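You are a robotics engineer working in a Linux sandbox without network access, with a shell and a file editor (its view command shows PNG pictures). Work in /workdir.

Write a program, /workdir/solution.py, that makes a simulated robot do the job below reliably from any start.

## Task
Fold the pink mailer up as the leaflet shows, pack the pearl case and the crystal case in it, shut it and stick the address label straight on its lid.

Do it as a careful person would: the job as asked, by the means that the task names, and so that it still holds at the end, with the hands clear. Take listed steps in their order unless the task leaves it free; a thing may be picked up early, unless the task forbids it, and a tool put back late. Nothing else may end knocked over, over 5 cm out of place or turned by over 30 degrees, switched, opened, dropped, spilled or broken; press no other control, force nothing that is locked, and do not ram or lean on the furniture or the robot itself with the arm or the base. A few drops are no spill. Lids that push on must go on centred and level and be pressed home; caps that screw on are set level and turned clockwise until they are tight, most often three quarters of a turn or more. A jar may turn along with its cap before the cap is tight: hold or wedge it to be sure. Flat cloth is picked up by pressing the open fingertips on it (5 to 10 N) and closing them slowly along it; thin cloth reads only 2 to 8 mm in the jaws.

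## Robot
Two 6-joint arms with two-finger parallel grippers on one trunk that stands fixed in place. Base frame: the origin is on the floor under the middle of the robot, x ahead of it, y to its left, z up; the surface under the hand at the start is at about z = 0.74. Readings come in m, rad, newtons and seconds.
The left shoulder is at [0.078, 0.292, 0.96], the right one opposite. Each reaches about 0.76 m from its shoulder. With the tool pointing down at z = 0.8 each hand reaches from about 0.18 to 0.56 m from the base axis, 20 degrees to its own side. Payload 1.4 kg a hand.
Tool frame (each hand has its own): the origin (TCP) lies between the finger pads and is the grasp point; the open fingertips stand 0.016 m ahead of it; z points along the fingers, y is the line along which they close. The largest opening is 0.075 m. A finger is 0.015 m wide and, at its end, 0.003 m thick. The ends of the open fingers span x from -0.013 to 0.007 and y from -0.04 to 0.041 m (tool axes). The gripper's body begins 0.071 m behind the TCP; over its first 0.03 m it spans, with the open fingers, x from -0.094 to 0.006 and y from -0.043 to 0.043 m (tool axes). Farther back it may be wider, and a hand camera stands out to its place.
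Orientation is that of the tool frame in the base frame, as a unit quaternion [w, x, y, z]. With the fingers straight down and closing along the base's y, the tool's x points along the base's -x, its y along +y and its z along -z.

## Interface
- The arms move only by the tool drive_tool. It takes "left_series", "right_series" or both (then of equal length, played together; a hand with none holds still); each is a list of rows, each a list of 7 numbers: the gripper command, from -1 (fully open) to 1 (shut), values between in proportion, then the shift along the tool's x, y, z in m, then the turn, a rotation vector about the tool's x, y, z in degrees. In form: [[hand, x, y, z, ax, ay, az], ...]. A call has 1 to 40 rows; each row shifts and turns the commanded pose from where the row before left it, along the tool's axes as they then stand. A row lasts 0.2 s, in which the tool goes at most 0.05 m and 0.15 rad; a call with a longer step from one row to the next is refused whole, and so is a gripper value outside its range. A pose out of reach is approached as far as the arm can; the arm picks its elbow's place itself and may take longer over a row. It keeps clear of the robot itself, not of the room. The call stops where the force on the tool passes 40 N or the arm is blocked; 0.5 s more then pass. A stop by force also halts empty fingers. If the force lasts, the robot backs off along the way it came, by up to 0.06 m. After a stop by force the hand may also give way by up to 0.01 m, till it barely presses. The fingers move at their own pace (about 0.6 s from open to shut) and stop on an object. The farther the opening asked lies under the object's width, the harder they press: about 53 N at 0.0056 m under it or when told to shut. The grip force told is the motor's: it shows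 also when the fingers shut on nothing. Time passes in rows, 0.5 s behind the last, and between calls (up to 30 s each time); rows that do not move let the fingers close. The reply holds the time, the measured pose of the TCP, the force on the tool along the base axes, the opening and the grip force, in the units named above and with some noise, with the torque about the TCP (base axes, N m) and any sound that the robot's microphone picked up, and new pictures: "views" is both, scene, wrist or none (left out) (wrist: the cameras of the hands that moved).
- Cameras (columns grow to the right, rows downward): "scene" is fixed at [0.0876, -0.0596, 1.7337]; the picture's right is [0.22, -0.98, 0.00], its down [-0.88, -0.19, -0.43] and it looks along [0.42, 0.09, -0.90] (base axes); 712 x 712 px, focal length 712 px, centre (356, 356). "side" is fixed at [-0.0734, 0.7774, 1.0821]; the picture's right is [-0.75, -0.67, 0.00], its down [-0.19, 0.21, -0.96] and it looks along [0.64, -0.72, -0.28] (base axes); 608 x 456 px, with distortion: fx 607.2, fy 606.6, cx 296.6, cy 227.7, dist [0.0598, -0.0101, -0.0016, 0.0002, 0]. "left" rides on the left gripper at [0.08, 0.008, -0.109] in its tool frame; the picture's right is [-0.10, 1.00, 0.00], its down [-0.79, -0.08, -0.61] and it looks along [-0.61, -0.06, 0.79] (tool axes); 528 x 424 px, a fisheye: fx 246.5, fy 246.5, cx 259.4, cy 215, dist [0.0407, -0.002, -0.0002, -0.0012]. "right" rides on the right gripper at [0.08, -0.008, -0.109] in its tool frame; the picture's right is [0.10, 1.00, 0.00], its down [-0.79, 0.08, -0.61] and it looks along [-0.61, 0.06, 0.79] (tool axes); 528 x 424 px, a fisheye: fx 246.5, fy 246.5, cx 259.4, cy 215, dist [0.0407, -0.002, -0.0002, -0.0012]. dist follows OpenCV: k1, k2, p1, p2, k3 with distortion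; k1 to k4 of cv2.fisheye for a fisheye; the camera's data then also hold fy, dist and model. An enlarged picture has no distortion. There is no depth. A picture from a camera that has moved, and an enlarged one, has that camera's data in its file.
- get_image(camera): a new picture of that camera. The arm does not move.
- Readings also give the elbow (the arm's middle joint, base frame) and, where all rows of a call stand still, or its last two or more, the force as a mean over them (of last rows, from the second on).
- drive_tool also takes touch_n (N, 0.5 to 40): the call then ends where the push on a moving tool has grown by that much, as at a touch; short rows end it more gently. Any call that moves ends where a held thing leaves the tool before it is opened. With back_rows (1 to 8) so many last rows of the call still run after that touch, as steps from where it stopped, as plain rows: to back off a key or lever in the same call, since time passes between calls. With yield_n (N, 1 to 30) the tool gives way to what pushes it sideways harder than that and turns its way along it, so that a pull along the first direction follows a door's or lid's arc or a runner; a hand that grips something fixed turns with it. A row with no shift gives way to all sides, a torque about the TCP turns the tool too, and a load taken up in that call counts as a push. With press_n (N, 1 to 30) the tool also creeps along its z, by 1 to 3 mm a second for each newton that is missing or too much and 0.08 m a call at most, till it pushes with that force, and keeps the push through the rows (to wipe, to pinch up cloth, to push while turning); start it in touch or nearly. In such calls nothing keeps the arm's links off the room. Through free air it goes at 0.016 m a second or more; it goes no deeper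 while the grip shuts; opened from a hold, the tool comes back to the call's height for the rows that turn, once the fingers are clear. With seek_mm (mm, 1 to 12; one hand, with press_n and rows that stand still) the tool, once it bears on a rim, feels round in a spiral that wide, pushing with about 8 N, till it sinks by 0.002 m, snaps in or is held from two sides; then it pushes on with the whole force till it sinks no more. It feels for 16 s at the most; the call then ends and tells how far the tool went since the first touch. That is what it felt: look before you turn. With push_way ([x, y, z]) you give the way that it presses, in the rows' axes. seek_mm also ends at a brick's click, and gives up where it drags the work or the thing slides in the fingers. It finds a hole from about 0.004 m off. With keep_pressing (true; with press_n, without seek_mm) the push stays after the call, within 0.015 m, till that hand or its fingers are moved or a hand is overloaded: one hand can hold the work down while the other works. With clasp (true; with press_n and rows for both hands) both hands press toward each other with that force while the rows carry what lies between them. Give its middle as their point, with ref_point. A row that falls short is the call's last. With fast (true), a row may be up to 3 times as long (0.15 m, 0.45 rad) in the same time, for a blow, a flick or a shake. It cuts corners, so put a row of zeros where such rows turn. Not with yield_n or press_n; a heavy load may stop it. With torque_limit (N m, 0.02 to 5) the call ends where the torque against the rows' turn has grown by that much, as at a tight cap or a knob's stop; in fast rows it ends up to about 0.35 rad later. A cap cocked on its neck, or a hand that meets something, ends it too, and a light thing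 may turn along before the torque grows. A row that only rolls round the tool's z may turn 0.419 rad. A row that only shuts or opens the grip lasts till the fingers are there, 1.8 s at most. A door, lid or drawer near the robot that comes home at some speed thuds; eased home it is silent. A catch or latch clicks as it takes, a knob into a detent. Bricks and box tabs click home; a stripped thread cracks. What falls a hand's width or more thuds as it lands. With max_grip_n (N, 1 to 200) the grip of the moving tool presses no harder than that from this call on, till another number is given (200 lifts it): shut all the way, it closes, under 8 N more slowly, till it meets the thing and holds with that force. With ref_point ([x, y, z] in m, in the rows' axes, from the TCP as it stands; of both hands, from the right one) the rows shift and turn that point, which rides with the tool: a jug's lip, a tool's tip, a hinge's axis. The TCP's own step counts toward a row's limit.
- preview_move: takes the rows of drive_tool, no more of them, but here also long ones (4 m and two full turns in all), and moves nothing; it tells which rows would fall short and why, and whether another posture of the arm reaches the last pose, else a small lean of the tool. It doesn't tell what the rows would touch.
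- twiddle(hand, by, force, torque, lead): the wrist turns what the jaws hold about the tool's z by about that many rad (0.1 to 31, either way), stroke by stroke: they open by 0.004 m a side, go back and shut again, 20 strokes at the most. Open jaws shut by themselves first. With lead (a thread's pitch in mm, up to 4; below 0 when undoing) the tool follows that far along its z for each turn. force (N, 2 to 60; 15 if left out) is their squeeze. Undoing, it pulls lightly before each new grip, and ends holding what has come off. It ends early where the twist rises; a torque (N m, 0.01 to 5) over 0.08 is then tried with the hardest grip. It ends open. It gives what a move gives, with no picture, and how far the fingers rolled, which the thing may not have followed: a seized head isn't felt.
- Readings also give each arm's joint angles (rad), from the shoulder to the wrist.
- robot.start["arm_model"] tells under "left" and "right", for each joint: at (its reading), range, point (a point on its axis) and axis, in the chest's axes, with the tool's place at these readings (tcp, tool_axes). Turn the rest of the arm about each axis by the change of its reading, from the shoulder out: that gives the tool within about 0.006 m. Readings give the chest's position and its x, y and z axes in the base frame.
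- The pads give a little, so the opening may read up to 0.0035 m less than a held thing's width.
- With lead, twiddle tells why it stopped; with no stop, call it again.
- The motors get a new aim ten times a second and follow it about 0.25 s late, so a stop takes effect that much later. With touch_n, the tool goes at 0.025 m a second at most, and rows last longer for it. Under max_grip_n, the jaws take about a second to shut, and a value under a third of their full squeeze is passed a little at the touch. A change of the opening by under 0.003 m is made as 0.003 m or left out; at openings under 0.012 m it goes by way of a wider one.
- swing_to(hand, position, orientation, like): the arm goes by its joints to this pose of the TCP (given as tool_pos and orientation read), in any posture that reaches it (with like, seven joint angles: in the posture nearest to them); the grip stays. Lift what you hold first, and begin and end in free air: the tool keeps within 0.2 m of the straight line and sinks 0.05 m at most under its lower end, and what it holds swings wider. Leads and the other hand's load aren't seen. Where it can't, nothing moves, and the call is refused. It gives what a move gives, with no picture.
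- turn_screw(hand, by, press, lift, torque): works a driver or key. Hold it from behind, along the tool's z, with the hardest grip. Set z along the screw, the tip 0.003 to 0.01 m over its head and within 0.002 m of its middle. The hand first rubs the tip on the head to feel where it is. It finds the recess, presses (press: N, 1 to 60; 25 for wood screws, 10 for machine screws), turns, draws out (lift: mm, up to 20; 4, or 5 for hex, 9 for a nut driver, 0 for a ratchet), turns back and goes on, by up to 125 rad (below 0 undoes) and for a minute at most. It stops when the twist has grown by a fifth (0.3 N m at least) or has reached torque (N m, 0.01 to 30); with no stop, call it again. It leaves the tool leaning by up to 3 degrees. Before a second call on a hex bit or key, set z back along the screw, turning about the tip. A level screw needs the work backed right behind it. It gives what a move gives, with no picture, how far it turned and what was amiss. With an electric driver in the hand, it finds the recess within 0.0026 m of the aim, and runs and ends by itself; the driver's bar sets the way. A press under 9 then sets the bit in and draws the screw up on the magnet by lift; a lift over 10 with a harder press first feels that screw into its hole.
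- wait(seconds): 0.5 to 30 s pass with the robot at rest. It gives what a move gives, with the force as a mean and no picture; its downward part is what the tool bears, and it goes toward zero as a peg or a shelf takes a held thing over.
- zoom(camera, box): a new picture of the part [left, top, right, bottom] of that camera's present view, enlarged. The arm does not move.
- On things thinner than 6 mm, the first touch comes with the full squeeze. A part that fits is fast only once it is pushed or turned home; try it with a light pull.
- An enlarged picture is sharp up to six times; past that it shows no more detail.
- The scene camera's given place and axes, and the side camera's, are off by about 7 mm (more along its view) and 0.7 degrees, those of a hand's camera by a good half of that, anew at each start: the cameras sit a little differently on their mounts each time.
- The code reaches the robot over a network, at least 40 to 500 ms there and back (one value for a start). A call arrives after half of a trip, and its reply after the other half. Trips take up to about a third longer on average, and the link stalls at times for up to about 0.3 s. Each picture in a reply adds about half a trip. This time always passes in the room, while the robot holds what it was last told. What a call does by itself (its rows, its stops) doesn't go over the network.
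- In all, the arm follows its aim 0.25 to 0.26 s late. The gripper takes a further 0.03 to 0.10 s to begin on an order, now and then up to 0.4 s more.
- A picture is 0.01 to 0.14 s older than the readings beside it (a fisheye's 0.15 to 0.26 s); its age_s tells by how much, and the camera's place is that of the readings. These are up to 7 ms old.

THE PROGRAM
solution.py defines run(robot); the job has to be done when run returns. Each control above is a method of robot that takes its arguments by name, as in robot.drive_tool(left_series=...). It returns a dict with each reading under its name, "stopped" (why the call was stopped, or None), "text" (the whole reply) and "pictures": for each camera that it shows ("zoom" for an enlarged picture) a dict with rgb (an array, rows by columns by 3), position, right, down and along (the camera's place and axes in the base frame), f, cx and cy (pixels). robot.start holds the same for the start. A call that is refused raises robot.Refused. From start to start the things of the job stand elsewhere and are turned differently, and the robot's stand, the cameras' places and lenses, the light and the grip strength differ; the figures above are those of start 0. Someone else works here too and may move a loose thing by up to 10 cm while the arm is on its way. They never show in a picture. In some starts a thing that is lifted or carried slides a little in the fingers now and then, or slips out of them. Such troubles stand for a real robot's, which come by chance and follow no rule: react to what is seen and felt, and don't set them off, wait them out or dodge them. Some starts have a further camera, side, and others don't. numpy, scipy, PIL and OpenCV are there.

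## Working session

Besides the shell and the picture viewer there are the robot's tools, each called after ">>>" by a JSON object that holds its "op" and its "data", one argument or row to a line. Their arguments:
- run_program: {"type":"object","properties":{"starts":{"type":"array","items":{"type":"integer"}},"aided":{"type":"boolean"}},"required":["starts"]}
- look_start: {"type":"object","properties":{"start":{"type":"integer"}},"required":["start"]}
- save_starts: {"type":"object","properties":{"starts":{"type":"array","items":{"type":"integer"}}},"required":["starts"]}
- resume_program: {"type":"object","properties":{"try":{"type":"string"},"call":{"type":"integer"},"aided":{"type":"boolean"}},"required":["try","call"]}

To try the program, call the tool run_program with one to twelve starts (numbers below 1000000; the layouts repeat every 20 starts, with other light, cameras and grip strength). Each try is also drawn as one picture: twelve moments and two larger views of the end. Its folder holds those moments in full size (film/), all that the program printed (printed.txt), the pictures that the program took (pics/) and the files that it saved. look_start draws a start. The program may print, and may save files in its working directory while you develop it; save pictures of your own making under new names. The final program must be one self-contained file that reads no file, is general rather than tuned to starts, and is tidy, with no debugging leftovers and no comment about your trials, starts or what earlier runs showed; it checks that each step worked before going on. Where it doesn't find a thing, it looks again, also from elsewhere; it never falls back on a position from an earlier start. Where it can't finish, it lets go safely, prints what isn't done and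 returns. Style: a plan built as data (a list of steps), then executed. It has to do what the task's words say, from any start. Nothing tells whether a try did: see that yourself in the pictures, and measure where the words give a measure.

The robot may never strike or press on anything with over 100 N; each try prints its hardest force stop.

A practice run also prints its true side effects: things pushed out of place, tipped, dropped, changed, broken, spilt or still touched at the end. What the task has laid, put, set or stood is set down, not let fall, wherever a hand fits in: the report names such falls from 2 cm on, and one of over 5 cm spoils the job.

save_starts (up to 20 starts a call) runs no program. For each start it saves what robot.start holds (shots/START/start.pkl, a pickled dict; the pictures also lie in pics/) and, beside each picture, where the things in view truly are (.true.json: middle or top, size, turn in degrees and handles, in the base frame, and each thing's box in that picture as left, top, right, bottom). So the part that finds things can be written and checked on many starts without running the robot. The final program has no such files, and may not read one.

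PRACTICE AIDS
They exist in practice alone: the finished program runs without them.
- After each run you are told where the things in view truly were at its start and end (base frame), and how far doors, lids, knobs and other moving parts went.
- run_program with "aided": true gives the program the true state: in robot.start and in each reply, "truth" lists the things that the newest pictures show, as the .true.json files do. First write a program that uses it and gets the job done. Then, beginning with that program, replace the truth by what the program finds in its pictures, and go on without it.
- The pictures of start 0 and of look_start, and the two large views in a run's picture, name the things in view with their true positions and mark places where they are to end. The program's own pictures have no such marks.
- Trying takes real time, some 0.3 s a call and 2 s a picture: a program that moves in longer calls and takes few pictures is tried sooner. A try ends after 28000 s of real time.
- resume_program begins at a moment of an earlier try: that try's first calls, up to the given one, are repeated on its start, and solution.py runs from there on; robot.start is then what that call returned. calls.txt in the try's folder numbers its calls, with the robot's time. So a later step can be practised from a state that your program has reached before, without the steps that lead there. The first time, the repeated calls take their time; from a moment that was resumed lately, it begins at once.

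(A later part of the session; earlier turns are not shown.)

```bash
cd /workdir/dev; cat a_core.py b_rig.py
```

```text
"""Fold the pink mailer, pack the two cases in it, shut it and label it."""
import re
from collections import namedtuple
from functools import cached_property
from itertools import permutations, product

import cv2
import numpy as np
from scipy.ndimage import distance_transform_edt, map_coordinates
from scipy.optimize import least_squares
from scipy.spatial import ConvexHull, cKDTree
from scipy.spatial.transform import Rotation

HANDS = ('left', 'right')
OTHER = {'left': 'right', 'right': 'left'}
SIGN = {'left': 1, 'right': -1}             # each hand's side along the base's y
SIDE = {'left': -1, 'right': 1}             # and along the mailer's x
TABLE = 0.74
X, Y, UP = np.eye(3)
DOWN = np.diag([-1.0, 1.0, -1.0])
TIP = np.array([0.001, 0.0, 0.016])         # middle of the fingers' ends, tool frame
OPENING = 0.075
GIVE = (0.017, 0.04, 0.085, 0.137)          # sag of shoulder, elbow and wrist joints, rad per m of the hand's overhang
SERVO = 1 / np.array([300, 300, 300, 16, 16, 10])                   # how far a joint's reading gives, rad per N m
FLEX = np.array([0.0017, 0.0017, 0.004, 0.0085, 0.0137, 0.0137])    # and how far it gives unread


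class Trouble(Exception):
    """A step that could not be done."""


# ---------------------------------------------------------------- small geometry

def rot(vector):
    return cv2.Rodrigues(np.asarray(vector, float))[0]


def rotvec(matrix):
    return Rotation.from_matrix(matrix).as_rotvec()


def turn(axis, degrees):
    return rot(np.radians(degrees) * np.asarray(axis, float))


def unit(vector):
    vector = np.asarray(vector, float)
    return vector / (np.linalg.norm(vector, axis=-1, keepdims=True) + 1e-12)


def heading(degrees):
    return np.array([np.cos(np.radians(degrees)), np.sin(np.radians(degrees)), 0.0])


def wrap(degrees, period=360.0):
    return (degrees + period / 2) % period - period / 2


def stance(body, tilt=0.0, lean=0.0):
    """Fingers down with the gripper's body toward `body`, then its back end tilted toward `lean`."""
    return turn(heading(lean + 90), tilt) @ turn(UP, body) @ DOWN


def placed(pose):
    """Origin and axes of things that lie on the table at (x, y, turn in degrees)."""
    pose = np.asarray(pose, float)
    c, s = np.cos(np.radians(pose[..., 2])), np.sin(np.radians(pose[..., 2]))
    axes = np.stack([c, -s, 0 * c, s, c, 0 * c, 0 * c, 0 * c, 0 * c + 1], -1).reshape(c.shape + (3, 3))
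    return pose * [1, 1, 0] + TABLE * UP, axes


def in_room(pose, points):
    """Points of a thing's own frame in the base frame, for one pose of it or for many."""
    origin, axes = placed(pose)
    return origin[..., None, :] + np.asarray(points, float) @ np.swapaxes(axes, -1, -2)


def orthonormal(matrix):
    u, _, v = np.linalg.svd(matrix)
    return u @ v


# ---------------------------------------------------------------- arms

class Arm:
    """Closed-form kinematics of one arm, with the joint offsets found by calibration.

    A posture is (azimuth, upper arm's slope, forearm's slope, wrist's slope, side tilt, roll).
    """

    def __init__(self, model, chest):
        used = [0, 1, 3, 4, 5, 6]
        points = np.array(model['point'])[used] + chest
        axes = unit(np.array(model['axis'])[used])
        tool = orthonormal(np.array(model['tool_axes']).T)
        tcp = np.array(model['tcp']) + chest
        self.foot = np.r_[points[0, :2], points[1, 2]]
        wrist = points[5] + axes[5] * ((points[4] - points[5]) @ axes[5])
        self.lengths = np.linalg.norm(np.diff([self.foot, *points[1:4], wrist], axis=0), axis=1)
        self.hand = tool.T @ (tcp + tool @ TIP - wrist)
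        self.home = self.posture(tcp + tool @ TIP, tool)
        across = heading(np.degrees(self.home[0]) + 90)
        pitch = -np.sign(axes[1:4] @ across)
        slopes = np.diag([np.sign(axes[0, 2]), 0, 0, 0, 0, np.sign(axes[5] @ tool[:, 2])])
        slopes[1:4, 1:4] = np.tril(np.ones((3, 3))) * pitch
        tilted = turn(axes[4], 1.0) @ tool
        slopes[4, 4] = np.sign(self.posture(wrist + tilted @ self.hand, tilted)[4] - self.home[4])
        self.to_joints = np.linalg.inv(slopes)
        self.at = np.array(model['at'])[used]
        self.range = np.array(model['range'])[used]
        self.offsets, self.lean = np.zeros(6), np.eye(3)
        self.shift = np.zeros(3)            # what is left of the error at the place where the hand now works
        self.stated = self.mount = None     # the hand camera's place and axes in the tool frame: as given, as found

    def chain(self, posture):
        """Shoulder, elbow, wrist joint, wrist centre, fingertip, and the tool's axes."""
        g = np.asarray(posture, float)
        c, s = np.cos(g)[..., None], np.sin(g)[..., None]
        out = np.concatenate([c[..., 0, :], s[..., 0, :], 0 * c[..., 0, :]], -1)
        across = np.cross(UP, out)
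        points = [self.foot + self.lengths[0] * out]
        for i in (1, 2, 3):
            along = c[..., i, :] * out + s[..., i, :] * UP
            points.append(points[-1] + self.lengths[i] * along)
        z = c[..., 4, :] * along + s[..., 4, :] * across
        x0 = s[..., 3, :] * out - c[..., 3, :] * UP
        x = c[..., 5, :] * x0 + s[..., 5, :] * np.cross(z, x0)
        axes = np.stack([x, np.cross(z, x), z], -1)
        return points + [points[-1] + axes @ self.hand], axes

    def pose(self, posture):
        points, axes = self.chain(posture)
        return points[-1], axes

    def posture(self, tip, axes):
        """The posture for a fingertip pose; NaN where the arm is too short."""
        wrist = tip - axes @ self.hand - self.foot
        out = unit(wrist * [1, 1, 0])
        z = axes[..., 2]
        slope = np.arctan2(z[..., 2], (z * out).sum(-1))
        tilt = np.arcsin(np.clip((z * np.cross(UP, out)).sum(-1), -1, 1))
        x0 = np.sin(slope)[..., None] * out - np.cos(slope)[..., None] * UP
        roll = np.arctan2((axes[..., 0] * np.cross(z, x0)).sum(-1), (axes[..., 0] * x0).sum(-1))
        r0, upper, fore, link = self.lengths
        r = (wrist * out).sum(-1) - r0 - link * np.cos(slope)
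        h = wrist[..., 2] - link * np.sin(slope)
        d = np.hypot(r, h)
        with np.errstate(invalid='ignore'):
            first = np.arctan2(h, r) + np.arccos((upper ** 2 + d ** 2 - fore ** 2) / (2 * upper * d))
            second = np.arctan2(h, r) - np.arccos((fore ** 2 + d ** 2 - upper ** 2) / (2 * fore * d))
        return np.stack([np.arctan2(out[..., 1], out[..., 0]), first, second, slope, tilt, roll], -1)

    def margin(self, posture):
        """How far (rad) the joints are from their ends; negative if out of reach."""
        joints = self.at + (posture - self.home) @ self.to_joints.T
        room = np.minimum(joints - self.range[:, 0], self.range[:, 1] - joints)
        return np.nan_to_num(room, nan=-1.0).min(-1)

    def error(self, posture):
        """How far the true posture is from the one read: the offsets, and the sag under the hand's weight."""
        points, axes = self.chain(posture)
        centre = points[-1] + axes @ [-0.01, 0, -0.11]
        out = unit((points[0] - self.foot) * [1, 1, 0])
        pitch = np.cumsum([-give * ((centre - points[i]) * out).sum(-1) for i, give in enumerate(GIVE[:3])], 0)
        side = GIVE[3] * np.cross(centre - points[3], -UP) * np.cross(unit(points[3] - points[2]), np.cross(UP, out))
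        return self.offsets + np.stack([0 * pitch[0], *pitch, side.sum(-1), 0 * pitch[0]], -1)

    def pose_at(self, posture):
        """The true fingertip pose when this posture is read."""
        tip, axes = self.pose(posture + self.error(posture))
        return self.foot + self.shift + (tip - self.foot) @ self.lean.T, self.lean @ axes

    def read_at(self, tip, axes):
        """The posture that is read at this true fingertip pose."""
        posture = self.posture(self.foot + (tip - self.shift - self.foot) @ self.lean, self.lean.T @ axes)
        return posture - self.error(posture - self.error(posture))

    def give(self, posture, push, softness):
        """How far the posture gives when the fingertip pushes with this force and torque."""
        (tip, axes), (tips, turned) = self.pose(posture), self.pose(posture + 1e-5 * np.eye(6))
        slopes = np.c_[tips - tip, rotvec(turned @ axes.T)] / 1e-5
        to_posture = np.linalg.inv(self.to_joints)
        return to_posture @ (softness * (to_posture.T @ slopes @ push))

    def arc(self, begin, end, step=0.09):
        """Fingertip poses on the way between two poses when all joints turn evenly."""
        begin, end = self.posture(*begin), self.posture(*end)
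        count = int(np.nan_to_num(np.abs(end - begin).max()) / step) + 1
        return self.pose(begin + np.linspace(0, 1, count + 1)[1:, None] * (end - begin))


# ---------------------------------------------------------------- cameras

CELL = 0.005
GRID = np.stack(np.broadcast_arrays(np.arange(-0.1, 0.95, CELL)[:, None], np.arange(-0.75, 0.75, CELL), TABLE), -1)


class View:
    """A picture with its camera's pose and lens."""

    def __init__(self, picture):
        self.rgb = picture['rgb']
        self.size = np.array(self.rgb.shape[1::-1])
        self.position = np.array(picture['position'], float)
        self.axes = orthonormal(np.array([picture['right'], picture['down'], picture['along']], float).T)
        self.focal = np.array([picture['f'], picture.get('fy', picture['f'])], float)
        self.centre = np.array([picture['cx'], picture['cy']], float)
        self.model = picture.get('model')
        self.dist = picture.get('dist')
        self.doubt = 0.002 if self.model == 'fisheye' else 0.0005     # how far the camera may be from its place, m

    @cached_property
    def colours(self):
        return Colours(self.rgb)

    def scale(self, points):
        """Pixels per m at these points."""
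        return self.focal[0] / np.linalg.norm(points.mean(0) - self.position)

    def lens(self, local):
        """Pixels of points that are given in the camera's frame."""
        if self.model == 'fisheye':
            radius = np.hypot(local[..., 0], local[..., 1])
            angle = np.arctan2(radius, local[..., 2])
            bent = angle * (1 + sum(k * angle ** (2 * i + 2) for i, k in enumerate(self.dist)))
            flat = local[..., :2] * (bent / np.maximum(radius, 1e-9))[..., None]
        else:
            flat = local[..., :2] / np.maximum(local[..., 2:], 1e-3)
            if self.model:
                k1, k2, p1, p2, k3 = self.dist
                a, b = flat[..., 0], flat[..., 1]
                r2 = np.minimum(a * a + b * b, 1.5)
                gain = 1 + k1 * r2 + k2 * r2 ** 2 + k3 * r2 ** 3
                flat = np.stack([a * gain + 2 * p1 * a * b + p2 * (r2 + 2 * a * a),
                                 b * gain + p1 * (r2 + 2 * b * b) + 2 * p2 * a * b], -1)
        return flat * self.focal + self.centre

    def project(self, points):
        return self.lens((np.asarray(points) - self.position) @ self.axes)

    def sample(self, image, pixels):
        flat = np.clip(pixels - 0.5, -9, 9999).astype(np.float32)
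        return cv2.remap(image, flat[..., 0], flat[..., 1], cv2.INTER_LINEAR, borderValue=0)

    def inside(self, pixels, border=4):
        return ((pixels > border) & (pixels < self.size - border)).all(-1)

    def from_above(self, image, height=0.0):
        """An image of this view laid on the map's grid, this high over the table."""
        return self.sample(image, self.project(GRID + height * UP))


# ---------------------------------------------------------------- moving the arms

Aim = namedtuple('Aim', 'tip axes gap push rows', defaults=(None, None, None, None, 1))
FREE = np.zeros(6)


def push(force, lever=(0, 0, 0)):
    """Force and torque at the fingertips' middle for a force that acts this far from it."""
    return np.r_[force, np.cross(lever, force)]


def completed(aim, before):
    """The aim with all that it leaves open taken from the aim before it."""
    return Aim(*(old if new is None else new for old, new in zip(before, aim)))


class Rig:
    """Moves the fingertips through true poses, keeps track of the commands and takes the pictures."""

    def __init__(self, robot):
        self.robot = robot
        self.reading = {}
        self.note(robot.start)
        chest = np.array([0.0, 0.0, robot.start['chest position'][2]])
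        self.arms = {h: Arm(robot.start['arm_model'][h], chest) for h in HANDS}
        self.lenses = {name: View(picture) for name, picture in robot.start['pictures'].items()}
        self.fixed = {}     # a fixed camera's true place, and the turn that its given axes are off by
        self.aim, self.command, self.trim, self.adrift = {}, {}, {}, set()
        for h, arm in self.arms.items():
            view, (tip, axes) = self.lenses[h], self.read(h)
            arm.stated = arm.mount = (axes.T @ (view.position - tip), axes.T @ view.axes)
            self.restart(h, self.gap(h))

    def note(self, reply):
        self.reading.update({k: v for k, v in reply.items() if k != 'pictures'})
        return reply

    def restart(self, hand, gap):
        """Take the hand's present pose as its aim, as the robot does after a stop."""
        self.command[hand], self.trim[hand] = self.read(hand), np.zeros(6)
        self.aim[hand] = Aim(*self.where(hand), gap, FREE)
        self.adrift.add(hand)

    def read(self, hand):
        w, x, y, z = self.reading[hand + '_orientation']
        axes = Rotation.from_quat([x, y, z, w]).as_matrix()
        return np.array(self.reading[hand + '_tool_pos']) + axes @ TIP, axes

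    def posture(self, hand):
        return self.arms[hand].posture(*self.read(hand))

    def where(self, hand):
        return self.arms[hand].pose_at(self.posture(hand))

    def gap(self, hand):
        return self.reading[hand + '_finger_gap']

    def force(self, hand):
        return np.array(self.reading[hand + '_ft_force'])

    def sweep(self, frames, step, swing):
        """One aim a row for each hand that the frames name."""
        now = {h: self.aim[h] for h in HANDS if any(h in frame for frame in frames)}
        tracks = {h: [] for h in now}
        for frame in frames:
            goals = {h: completed(frame.get(h, Aim()), now[h]) for h in now}
            legs = {h: (goal.tip - now[h].tip, rotvec(goal.axes @ now[h].axes.T), goal.push - now[h].push)
                    for h, goal in goals.items()}
            needs = [np.linalg.norm(part) / most - 1e-6 for leg in legs.values() for part, most in zip(leg, (step, swing, 6))]
            count = int(np.ceil(max(needs + [goal.rows for goal in goals.values()])))
            for h, (shift, spin, rise) in legs.items():
                tracks[h] += [Aim(now[h].tip + shift * t, rot(spin * t) @ now[h].axes, goals[h].gap, now[h].push + rise * t)
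                              for t in np.arange(1, count + 1) / count]
            now = goals
        return tracks

    def play(self, ways, step=0.03, swing=0.11, rest=0, carrying=False, **options):
        """Lead each hand through its list of aims, all in step. Returns why they stopped early, if they did."""
        frames = [{h: way[i] for h, way in ways.items() if i < len(way)} for i in range(max(map(len, ways.values())))]
        tracks = self.sweep(frames + [{}] * rest, step, swing)
        for h, track in tracks.items():
            postures = self.arms[h].read_at(np.array([t.tip for t in track]), np.array([t.axes for t in track]))
            if self.arms[h].margin(postures).min() < 0.004:
                raise Trouble(f'a pose lies out of the {h} arm\'s reach')
        while any(tracks.values()):
            before = dict(self.aim)
            series = {h + '_series': self.rows(h, track[:40]) for h, track in tracks.items()}
            reply = self.note(self.robot.drive_tool(**series, **options))
            stop = reply['stopped'] or ('approached as far as' in reply['text'] and 'it fell short')
            if not stop:
                tracks = {h: track[40:] for h, track in tracks.items()}
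                continue
            for h in HANDS if reply['stopped'] else [h for h in tracks if h + ' hand out of reach' in reply['text']]:
                self.restart(h, self.aim[h].gap)
            row = re.search(r'stopped in row (\d+)', reply['text'])
            if carrying or not row or 'held thing left' not in reply['text']:
                return stop
            ahead = {h: [before[h]] + tracks.get(h, [before[h]] * max(map(len, tracks.values()))) for h in HANDS}
            tracks = self.sweep([dict(zip(HANDS, pair)) for pair in zip(*ahead.values())][int(row[1]) - 1:], 0.04, 0.12)
        return None

    def settle(self, hand):
        """Make up for what the joints' friction leaves of the last move."""
        for _ in range(3):
            if np.linalg.norm(self.where(hand)[0] - self.aim[hand].tip) > 0.0006:
                lag = self.arms[hand].read_at(*self.aim[hand][:2]) - self.posture(hand)
                self.trim[hand] = np.clip(self.trim[hand] + lag, -0.04, 0.04)
                self.play({hand: [Aim()]}, rest=2)

    def correct(self, hand, error):
        """Take it that the hand is this far from where it was thought to be."""
        self.arms[hand].shift = self.arms[hand].shift + error
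        self.aim[hand] = self.aim[hand]._replace(tip=self.aim[hand].tip + error)

    def travel(self, ways, **options):
        """Swing hands through free air along their lists of aims."""
        self.trim.update({h: np.zeros(6) for h in ways})
        stop = self.play(ways, step=0.04, swing=0.12, **options)
        if stop:
            raise Trouble(f'a hand was held up on its way: {stop}')
        for h in self.adrift & set(ways):
            self.anchor(h)

    def direct(self, hand, goal):
        """The aims that lead to a goal with all joints turning evenly."""
        return [Aim(*pose, goal.gap, FREE) for pose in zip(*self.arms[hand].arc(self.aim[hand][:2], goal[:2]))]

    def anchor(self, hand):
        """Give the hand its present command anew as an absolute pose, since a stop leaves it unknown."""
        tip, axes = self.command[hand]
        x, y, z, w = Rotation.from_matrix(axes).as_quat().tolist()
        self.note(self.robot.swing_to(hand=hand, position=(tip - axes @ TIP).tolist(), orientation=[w, x, y, z],
                                      like=list(self.reading[hand + '_joint angles'])))
        self.adrift.discard(hand)

    def rows(self, hand, track):
        arm, rows = self.arms[hand], []
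        for aim in track:
            posture = arm.read_at(aim.tip, aim.axes)
            tip, axes = arm.pose(posture + self.trim[hand] + arm.give(posture, aim.push, SERVO + FLEX))
            old_tip, old_axes = self.command[hand]
            shift = old_axes.T @ (tip - axes @ TIP - old_tip + old_axes @ TIP)
            grip = np.clip(1 - 2 * aim.gap / OPENING, -1, 1)
            rows.append([float(v) for v in (grip, *shift, *np.degrees(rotvec(old_axes.T @ axes)))])
            self.command[hand], self.aim[hand] = (tip, axes), aim
        return rows

    def camera(self, name):
        """A camera's true place, its true axes and the axes that the robot gives for it."""
        if name in HANDS:
            arm, (tip, axes) = self.arms[name], self.where(name)
            return tip + axes @ arm.mount[0], axes @ arm.mount[1], self.read(name)[1] @ arm.stated[1]
        lens = self.lenses[name]
        position, error = self.fixed.get(name, (lens.position, np.eye(3)))
        return position, error @ lens.axes, lens.axes

    def see(self, name, points=None, border=10):
        """A new view of a camera, put where the camera truly is; with points, enlarged round them. None if they are out of it."""
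        if points is None:
            picture = self.note(self.robot.get_image(camera=name))['pictures'][name]
        else:
            lens, (position, axes, _) = self.lenses[name], self.camera(name)
            pixels = lens.lens((np.reshape(points, (-1, 3)) - position) @ axes)
            low, high = np.maximum(pixels.min(0) - border, 0), np.minimum(pixels.max(0) + border, lens.size)
            if (high - low).min() < border:
                return None
            picture = self.note(self.robot.zoom(camera=name, box=[int(v) for v in (*low, *high)]))['pictures']['zoom']
        view, (position, axes, given) = View(picture), self.camera(name)
        view.position, view.axes = position, axes @ given.T @ view.axes
        return view
```

```bash
cd /workdir/dev; cat m_moves.py n_cases.py
```

```text
# ---------------------------------------------------------------- moves, as data in a thing's own frame

Move = namedtuple('Move', 'verb hand aims options')
NONE = np.zeros(3)


def aim(point, axes, gap=0.0, finger=NONE, force=NONE, rows=1):
    """An aim given in mm. With `finger`, the point is for the fingertip on that side; `force` is what it pushes with."""
    offset = axes[:, 1] * np.sign(axes[:, 1] @ finger) * gap / 2000
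    return Aim(np.asarray(point) / 1000 - offset, axes, gap / 1000, push(force, offset), rows)


def pointing(body, tilt=0.0, lean=0.0):
    """A stance in the mailer's frame; its directions are counted from the mailer's y, toward its left."""
    return stance(body + 90, tilt, lean + 90)


def approach(hand, goal):
    """Through free air, round whatever is in the way; from there the hand checks where its work is."""
    return Move('approach', hand, [goal], {})


def swing(hand, goal):
    """Like approach, but blind, and with something in the fingers."""
    return Move('swing', hand, [goal], {'carrying': True})


def go(hand, *aims, **options):
    """Straight from aim to aim."""
    return Move('go', hand, aims, options)


def leave(hand, *aims, **options):
    """Like go; then the hand is free and returns to its lookout."""
    return Move('leave', hand, aims, options)


def spare(hand, *aims):
    """Aims that are not gone to, but for which there has to be room."""
    return Move('spare', hand, aims, {})


def hold(seconds=7):
    """A crease takes its set while it is held."""
    return Move('hold', None, (), {'seconds': seconds})


def look(**bent):
    """Find the mailer anew; the keywords tell which creases should have changed, and to what."""
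    return Move('look', None, (), {'bent': {name.replace('_', ' '): angle for name, angle in bent.items()}})


def crease(name, along):
    """A point of a flat flap's crease, the way the flap runs from there, and its length."""
    _, start, way, outline = PANELS[name]
    out = np.array([*way, 0.0])
    point = np.array([*start, 1.6]) + np.abs(np.cross(out, UP)) * along
    return point, out, ((np.array(outline) - start) @ way).max()


def if_small(deviation, most):
    """A felt deviation, or none if it is too large to be one, as when the moves are only rehearsed."""
    return deviation * (abs(deviation) < most)


def rest_angle(held):
    """Where a crease springs back to after it was held at this angle."""
    return 0.65 * (held - 12)


# ---------------------------------------------------------------- folding the tray

def flip(job, hand, name, along, body, most):
    """Lift a flat flap: one fingertip bears on the card inside the crease, the other on the flap's edge, and the hand rolls."""
    hinge, out, length = crease(name, along)
    inset, press, squeezed = 3, 12, 0.03

    def axes(angle):
        return turn(np.cross(out, UP), angle) @ pointing(body)

    def heel(beyond, height, force=NONE, rows=1):
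        return aim(hinge + out * (length + beyond) + (height - 1.6) * UP, axes(-4), length + inset, out, force, rows)

    def toe(angle, gap, force, height=0, rows=1):
        return aim(hinge - out * inset + height * UP, axes(angle), gap, -out, -force * UP, rows)

    def gap():
        return length + min(if_small(job.rig.gap(hand) * 1000 - length, 9), inset)

    last = toe(most + 2, length, 0)
    yield spare(hand, last._replace(tip=last.tip - 0.01 * out))
    yield approach(hand, heel(3, 60))
    yield go(hand, heel(3, 4), rest=2, settle=True)
    yield go(hand, heel(3, 0, -2 * UP), heel(-2, 0, -2 * UP - 1.5 * out, 7), rest=1)
    hinge = hinge + out * if_small((job.fingertip(hand) - heel(0, 0).tip) @ out * 1000, 12)
    yield go(hand, toe(-1.5, length + inset, press)._replace(push=push(-press * UP)), rest=1)
    yield go(hand, Aim(gap=squeezed), rest=4, max_grip_n=11)
    span = gap()
    yield go(hand, *[toe(a, span - inset * (1 - np.cos(np.radians(a))) - a / 30, press)._replace(gap=squeezed)
                     for a in np.linspace(2, most, most // 3)], rest=1)
    span = gap()
    yield go(hand, toe(most / 2, span, 0.6 * press)._replace(gap=squeezed), swing=0.08)
    yield leave(hand, toe(most / 2, span + 12, 0, 3, 3), toe(most / 2, span + 12, 0, 60), max_grip_n=200)


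def sweep(job, hand, name, along, body, lean, last, pin_at, pin_axes, force):
    """Get under a lifted flap and lay it over while the other hand pins the base."""
    hinge, out, length = crease(name, along)
    axes = turn(np.cross(out, UP), -lean) @ pointing(body)
    first, rest, helper = np.clip(job.angles[name], 6, 90), rest_angle(last), OTHER[hand]

    def way(angle):
        return out * np.cos(np.radians(angle)) + UP * np.sin(np.radians(angle))

    def at(angle, off=0, force=0, height=0, rows=1):
        edge, face = hinge - PIVOT * UP + length * way(angle), max(angle, 101 - lean)
        depth = min(12, edge[2] - 3) if angle < 90 else 12
        return aim(edge - depth * way(face) - (2.5 + off) * way(face + 90) + height * UP, axes, 0, NONE, force * way(face + 90), rows)

    def pin(height, force=0, rows=1):
        return aim((*pin_at, height), pin_axes, force=-force * UP, rows=rows)

    yield approach(hand, at(first, 9, 0, 50))
    yield approach(helper, pin(85))
    yield go(helper, pin(6), pin(1.6, rows=2), pin(1.6, 14), rest=1)
    yield go(hand, at(first, 9), rest=1)
    yield go(hand, at(first, 0, force, rows=3), *[at(a, 0, force) for a in (*np.arange(first + 5, last, 5), last)], rest=2)
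    yield hold()
    yield go(hand, *[at(a, 2) for a in np.linspace(last, rest - 5, 7)], at(rest - 5, 8), at(rest - 5, 10, 0, 55), rest=1)
    yield leave(helper, pin(1.6), pin(90))
    yield leave(hand)


def front_grip(job, hand, gap, height=0, force=0, rows=1):
    """An aim on the raised front wall, near this hand's end of it."""
    side, wall = SIDE[hand], np.clip(job.angles['front'], 80, 92)
    axes = turn(X, 90 - wall) @ pointing(side * 90, 32, -side * 90)
    return aim(on_panel('front', (side * 42, -76.6 - height, PIVOT), {'front': wall}), axes, gap, force=-force * UP, rows=rows)


def take_front(job, hand):
    yield approach(hand, front_grip(job, hand, 32, 55))
    yield go(hand, front_grip(job, hand, 32), rest=1)
    yield go(hand, front_grip(job, hand, 0), rest=2, max_grip_n=30)
    yield go(hand, front_grip(job, hand, 0, force=4))


def release_front(job, hand):
    yield leave(hand, Aim(push=FREE), Aim(gap=0.024, rows=3), front_grip(job, hand, 24, 70))


def round_corner(hand, corner, inward, angle, off=0, force=0, rise=0, rows=1):
    """An aim that leads a flap round its upright crease at `corner` with one finger, the other one behind its wall."""
    side, c, s = SIDE[hand], np.cos(np.radians(angle)), np.sin(np.radians(angle))
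    normal = -side * s * X + c * inward
    point = corner + side * (30 * c + 6) * X + (30 * s - 4 * np.clip(3 * c, 0, 1)) * inward + rise * UP - (1 + off) * normal
    gap = min(60, (point - corner) @ inward + 1.3 + np.interp(angle, [90, 135], [14, 0])) if angle > 60 else 45
    return aim(point, pointing(side * 90, 38, -side * 90), gap, inward, force * normal, rows)


def fold_front_ear(job, hand):
    def at(*how, **more):
        return round_corner(hand, np.array([SIDE[hand] * 89.4, -54, 23]), Y, *how, **more)

    yield from take_front(job, OTHER[hand])
    yield approach(hand, at(0, 10, rise=55))
    yield go(hand, at(0, 10), rest=1)
    yield go(hand, *[at(a, 0, np.interp(a, [0, 110, 135], [0.4, 1, 0])) for a in range(0, 136, 9)], rest=1)
    yield go(hand, at(150, rows=2), at(163, rows=2)._replace(gap=0.012), rest=2)
    yield hold()
    yield go(hand, *[at(a, 1, rows=2) for a in (150, 130, 110, 95)], at(92, 6), at(92, 6, rise=50), rest=1)
    yield from release_front(job, OTHER[hand])
    yield leave(hand)


def ear_grip(wall, lean, gap, force=0, height=0, out=0, rows=1):
    """An aim on the right back ear, by which the right hand turns the back wall; `out` swings the ear outward."""
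    point = on_panel('right back ear', (110.4, 73, PIVOT), {'back': wall, 'right back ear': 90 - out})
    return aim(point + height * UP, turn(UP, out) @ pointing(0, lean, 180), gap, force=-force * UP, rows=rows)


def turn_back(first, last):
    yield approach('right', ear_grip(first, -8, 26, height=50))
    yield go('right', ear_grip(first, -8, 26), rest=1, settle=True)
    yield go('right', ear_grip(first, -8, 0), rest=3, max_grip_n=200)
    yield go('right', *[ear_grip(a, a - first - 8, 0, 3) for a in np.linspace(first, last, 13)], rest=2)


def lift_back(job):
    """The first part of the back wall's way. The left hand keeps its hold, for the lid's weight might tip the blank."""
    first = job.angles['back']
    if 'left' not in job.busy:
        yield from take_front(job, 'left')
        yield look()
    yield from turn_back(first, 62)
    yield hold()
    yield go('right', *[ear_grip(a, a - first - 8, 0, 1) for a in np.linspace(62, 33, 5)], rest=1)
    yield leave('right', ear_grip(33, 25 - first, 20, rows=3), ear_grip(33, 25 - first, 20, height=60))


def roll_side(job, hand):
    """Raise a side wall, roll its inner wall over the ears and press the tabs home."""
    side = SIDE[hand]

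    def under(outer, top, inner, along, off):
        angles = np.radians(np.cumsum([outer, top, inner]))
        ways = np.c_[np.cos(angles), np.sin(angles)]
        return (92, PIVOT) + np.array([54.6, 5.8, along]) @ ways + off * ways[2, ::-1] * (1, -1)

    def rolling(point, tilt, gap):
        axes = turn(Y, side * tilt) @ pointing(0, np.interp(tilt, [45, 62], [32, 20]), 180)
        return aim((side * point[0], 0, point[1]), axes, gap, -side * X)

    def pressing(spin, lean, tilt, gap, x, y, z, force=0):
        return aim((side * x, y, z), turn(Y, side * tilt) @ pointing(side * spin, lean, 180), gap, side * X + Y, -force * UP)

    def roll(*stations, rest=1, **options):
        return go(hand, *[rolling(*s) for s in stations], step=0.007, swing=0.07, rest=rest, **options)

    def press(*stations, rest=1):
        return go(hand, *[pressing(*s) for s in stations], step=0.005, swing=0.06, rest=rest)

    yield approach(hand, rolling((212, 70), 45, 0))
    yield roll(((210, 7), 45, 0))
    yield roll(((196, 8), 45, 0), ((192, 22), 45, 0), ((185, 36), 45, 0), (under(22, 11, 31, 40, 2), 45, 20),
               (under(37, 17, 36, 38, 2), 45, 50), (under(55, 30, 40, 36, 1), 45, 50), ((76, 77), 45, 52))
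    yield roll(((66, 62), 45, 44))
    yield roll(((64, 46), 36, 38), ((64, 38), 28, 34))
    yield roll(((70, 30), 14, 24))
    yield roll(((78, 28), 4, 15))
    yield roll(((85, 26), 0, 7), rest=3, max_grip_n=12)
    yield hold()
    yield press((0, 32, 0, 14, 92.8, 0, 26), (0, 32, 0, 14, 92.8, 0, 42))
    yield press((20, 32, 3, 20, 95, 2, 46), (40, 30, 8, 30, 96, 8, 51))
    yield press((55, 28, 14, 40, 94.5, 13, 55), (68, 28, 18, 48, 93, 18, 57))
    yield press((75, 28, 18, 50, 92, 20, 58.5, 1), (78, 28, 18, 50, 88, 20, 59.5, 3))
    yield press((76, 26, 10, 52, 89, 20, 59, 6), rest=2)
    for spin, tilt in ((76, 2), (77, -4), (79, -7)):
        yield press((spin, 19, tilt, 60, 90, 22, 59, 7), rest=2)
    for force in (11, 15, 19):
        yield press((79, 19, -7, 60, 90, 22, 58, force), rest=2)
    yield press((79, 20, -4, 60, 88, 22, 58))
    yield leave(hand, pressing(76, 20, 0, 60, 86, 22, 90), step=0.005)


def lock_left(job):
    """Stand the back wall up and keep it there till the left side wall has caught its ear."""
    first = np.clip(job.angles['back'], 25, 85)
    lean = 91 - first - 8
    if 'left' not in job.busy:
        yield from take_front(job, 'left')
        yield look()
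    yield from turn_back(first, 91)
    yield go('right', ear_grip(91, lean, 0, 6))
    yield from release_front(job, 'left')
    yield go('right', *[ear_grip(91, lean, 0, 6, out=a) for a in (9, 18, 27)], rest=1)
    yield look(back=91, right_back_ear=63)
    yield from roll_side(job, 'left')
    yield go('right', *[ear_grip(91, lean, 0, 3, out=a) for a in (18, 9, 0, -8)], rest=1)
    last = ear_grip(91, lean, 16, out=-8, rows=3)
    yield leave('right', last, Aim(last.tip - 0.07 * last.axes[:, 2] + 0.03 * UP))


def on_ridge(height, force=0, rows=1):
    """An aim for the left hand on the locked left wall, where it pins the tray."""
    return aim((-89.3 - 0.7 * max(height - 62, 0), 0, height), turn(Y, -35) @ pointing(0), force=-force * UP, rows=rows)


def lock_right(job):
    def pin(height, force=0, rows=1):
        return aim((-91.5, 0, height), turn(Y, -28) @ pointing(-90, 8, 180), force=-force * UP, rows=rows)

    yield approach('left', pin(85))
    yield go('left', pin(61), pin(57.5, rows=2), pin(57.5, 7), rest=1)
    yield from roll_side(job, 'right')
    yield leave('left', pin(57.5), pin(140))


# ---------------------------------------------------------------- folding the lid and shutting it

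def fold_wing(job, hand, tight=23):
    side, helper = SIDE[hand], OTHER[hand]
    axes = pointing(-side * 90, 38, side * 90)

    def lid(gap, back, rows=1):
        return aim(np.array([-side * 45, 53.4, 128]) - back * axes[:, 2], axes, gap, rows=rows)

    def at(*how, **more):
        return round_corner(hand, np.array([side * 82.4, 53.4, 122]), -Y, *how, **more)

    yield approach(helper, lid(36, 105))
    yield go(helper, lid(36, 0), rest=1, settle=True)
    yield go(helper, lid(0, 0), rest=2, max_grip_n=30)
    yield approach(hand, at(0, 10, rise=50))
    yield go(hand, at(0, 10), rest=1)
    yield go(hand, *[at(a, 0, np.interp(a, [0, 110, 135], [0.3, 1.5, 0])) for a in range(0, 136, 9)], rest=1)
    yield go(hand, aim((side * 40, 54.2, 122), at(0).axes, tight, Y, rows=4), rest=2)
    yield hold()
    yield leave(hand, *[at(a, 1, rows=2) for a in (135, 120, 105, 92, 82)], at(78, 6), at(78, 6, rise=45))
    yield leave(helper, lid(30, 0, 3), lid(30, 105))


def pin_ridge():
    yield approach('left', on_ridge(100))
    yield go('left', on_ridge(62), rest=1, settle=True)
    yield go('left', on_ridge(57.5, rows=2), on_ridge(57.5, 18), rest=1)


def fold_tuck(job):
    """Pinch the tuck flap down to its crease and turn it while the lid leans back."""
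    def at(lid, tuck, gap, along=9, aside=0, rows=1):
        point = on_panel('tuck', (25 + aside, 207.3 + along, PIVOT), {'back': 89.4, 'lid': lid, 'tuck': tuck})
        return aim(point, turn(X, lid + tuck) @ pointing(90, 20, -90), gap, rows=rows)

    lid, tuck = job.angles['lid'], job.angles['tuck']
    yield from pin_ridge()
    yield approach('right', at(lid, tuck, 36, 20, 95))
    yield go('right', at(lid, tuck, 36, 20), at(lid, tuck, 36), rest=1, settle=True)
    yield go('right', at(lid, tuck, 0), rest=2, max_grip_n=40)
    yield go('right', *[at(*stage) for stage in np.linspace((lid, tuck, 0, 9), (-30, 106, 0, 5), 18)], rest=1)
    yield hold()
    yield leave('right', *[at(*stage) for stage in np.linspace((-30, 106, 0, 5), (-9, 58, 0, 5), 6)],
                at(-9, 58, 24, 5, rows=3), at(-9, 58, 24, 40, 20), at(-9, 58, 24, 45, 100))
    yield leave('left', on_ridge(57.5), on_ridge(120))


def shut(job):
    """Bring the lid down with the far fingertip while the near one curls the tuck flap in behind the front wall."""
    def on(panel, along, lid, tuck=0):
        return on_panel(panel, (25, PANELS[panel][1][1] + along, 0), {'back': 91, 'lid': lid, 'tuck': tuck})

    def spanning(lid, along, near, force=NONE, rows=1):
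        far = on('lid', along, lid)
        span = far - near
        bearing = 110 * np.radians(0.5 * lid + 10) * (lid > 0) / along * turn(X, lid) @ -Y
        axes = turn(X, np.degrees(np.arctan2(span[2], span[1]))) @ pointing(90, 10, -90)
        return aim((far + near) / 2 + UP, axes, min(np.linalg.norm(span), 75), rows=rows)._replace(
            push=push(bearing, span / 2000) + push(force, -span / 2000))

    def both(lid, tuck, along, out):
        return spanning(lid, along, on('tuck', out, lid, tuck), 87 * np.radians(max(tuck - 62, 0)) / out * turn(X, lid + tuck) @ -Y)

    def one(lid, along, lean=0, gap=75, rows=1):
        return spanning(lid, along, on('lid', along, lid) - gap * (turn(X, lean) @ Y), rows=rows)

    def slowly(*aims, step=0.004):
        return go('right', *aims, step=step, rest=2)

    begin, end = one(min(job.angles['lid'], 0) - 8, 85), one(90, 80)
    yield from pin_ridge()
    yield approach('right', begin._replace(tip=begin.tip + (0.11, 0, 0.035)))
    yield slowly(begin._replace(tip=begin.tip + 0.035 * UP), begin, step=0.03)
    yield slowly(*[one(a, np.interp(a, [-15, 45], [80, 72]), np.interp(a, [0, 45], [0, -18])) for a in range(-15, 46, 5)], step=0.01)
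    yield slowly(one(45, 72, -18, 54, 3), both(45, 62, 70, 35), step=0.006)
    yield slowly(*[both(*stage) for stage in np.linspace((45, 62, 70, 35), (47, 120, 67, 33), 11)[1:]], step=0.006)
    yield slowly(both(60, 117, 67, 31))
    yield slowly(both(66, 115, 67, 30))
    yield slowly(both(75, 112, 67, 28))
    yield slowly(one(76, 68, 25, 36), one(76, 68, 8, 36))
    yield slowly(one(77, 70, 5, 50), one(78, 76, 3, 72))
    yield slowly(one(85, 80), end)
    for force in (3, 6):
        yield slowly(end._replace(push=push(-force * UP, 0.0375 * Y)))
    yield leave('right', end._replace(push=FREE), Aim(end.tip + 0.07 * UP), step=0.01)
    yield leave('left', on_ridge(57.5), on_ridge(120))


# ---------------------------------------------------------------- the cases

Grip = namedtuple('Grip', 'hand body lean width')
PACKING_LEAN = 35
CARRY = 85      # height at which a case passes over the tray's walls, mm


def grips(name, leans, across_length=False):
    """Ways to hold a case by two sides, with the hand leaning along them."""
    length, width, _ = np.array(CASES[name]) * 1000
    bodies = {0: width, 180: width} | ({90: length, -90: length} if across_length and length < 60 else {})
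    return [Grip(hand, body, lean, size) for lean in leans for hand in HANDS for body, size in bodies.items()]


def on_case(grip, height, opened=None, force=0, rows=1):
    gap = 0 if opened is None else min(grip.width + opened, 75)
    return aim((0, 0, 5 + height), stance(grip.body, grip.lean, grip.body + 180), gap, force=-force * UP, rows=rows)


def take(grip, floor=0):
    yield approach(grip.hand, on_case(grip, floor + 70, 22))
    yield go(grip.hand, on_case(grip, floor + 18, 22), rest=1, settle=True)
    yield go(grip.hand, on_case(grip, floor, 22), rest=2)
    yield go(grip.hand, on_case(grip, floor), rest=3, max_grip_n=45)
    yield Move('held', grip.hand, (), {'width': grip.width / 1000})
    yield go(grip.hand, on_case(grip, floor + 20), on_case(grip, CARRY), step=0.02, carrying=True)


def put(grip, floor=0):
    yield swing(grip.hand, on_case(grip, CARRY))
    yield go(grip.hand, on_case(grip, floor + 10), step=0.015, rest=1, settle=True, carrying=True)
    yield go(grip.hand, on_case(grip, floor, rows=2), on_case(grip, floor, force=2), rest=2, carrying=True)
    yield Move('held', grip.hand, (), {'width': grip.width / 1000})
    yield leave(grip.hand, on_case(grip, floor), on_case(grip, floor, 9, rows=4), on_case(grip, floor + 20, 9), on_case(grip, 95, 9), step=0.02)


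# ---------------------------------------------------------------- the label

Pinch = namedtuple('Pinch', 'hand side tilt roll')      # the side that the gripper's body is on, and how the hand leans
PINCHES = [Pinch(hand, side, tilt, roll) for roll in (0, 20, 40, 55, 70) for tilt in (35, 28, 22) for side in (1, -1) for hand in HANDS]
LID_TOP = 54.5
LABEL_AT = (20, 2.5)    # where the leaflet shows the label's middle on the lid, mm


def pinching(pinch, tilt):
    """The hand's axes with the label running out of the fingers along y and downward."""
    return pointing(pinch.side * 90, tilt, 180) @ turn(Y, -pinch.roll)


def peel(pinch):
    """Scoop up the end that overhangs the feeder, and draw the label off."""
    def at(along, height, gap=0, rows=1):
        return aim((0, along - 500 * LABEL[1], 1000 * FEEDER[2] + height), pinching(pinch, pinch.tilt), gap, -Y, rows=rows)

    yield approach(pinch.hand, at(-25, 35, 30))
    yield go(pinch.hand, at(-8, -12, 30), rest=1, settle=True)
    yield go(pinch.hand, at(7.5, -12, 30), step=0.006, rest=1)
    yield go(pinch.hand, *[at(8 + 7 * t, -12 + 14 * t, 30 * (1 - t)) for t in np.linspace(0, 1, 11)], rest=3, max_grip_n=30)
    yield go(pinch.hand, at(19, 15), at(28, 35), at(35, 60), at(35, 90), step=0.005)


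def dab(hand, y, height, force=0, rows=1):
    """An aim for a fingertip on the label's middle line on the lid."""
    return aim((LABEL_AT[0], y, LID_TOP + 2.5 + height), pointing(SIDE[hand] * 90, 30, -SIDE[hand] * 90), force=-force * UP, rows=rows)


def stick(pinch):
    """Lay the label down from its far end on, hold it there with the other hand and slip the fingers out."""
    hand, helper, reach = pinch.hand, OTHER[pinch.hand], 59.5

    def at(angle, gap=0, back=0, height=0, rows=1):
        end = np.array([LABEL_AT[0], LABEL_AT[1] + 33, LID_TOP])
        return aim(end + turn(X, -angle) @ (-reach * Y) - back * Y + height * UP, pinching(pinch, 50), gap, rows=rows)

    yield swing(hand, at(43, height=40))
    yield go(hand, at(43, height=8), rest=1, settle=True)
    yield go(hand, *[at(a) for a in np.linspace(43, 5, 14)], step=0.004, rest=1)
    yield approach(helper, dab(helper, 22, 50))
    yield go(helper, dab(helper, 22, 5), dab(helper, 22, 0, rows=2), dab(helper, 22, 0, 5), rest=1)
    yield go(hand, at(5, 10, rows=3), at(5, 10, 12), at(5, 10, 30), at(5, 10, 45), step=0.005)
    yield leave(hand, at(5, 10, 50, 50))
    yield leave(helper, dab(helper, 22, 0), dab(helper, 22, 50))
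```

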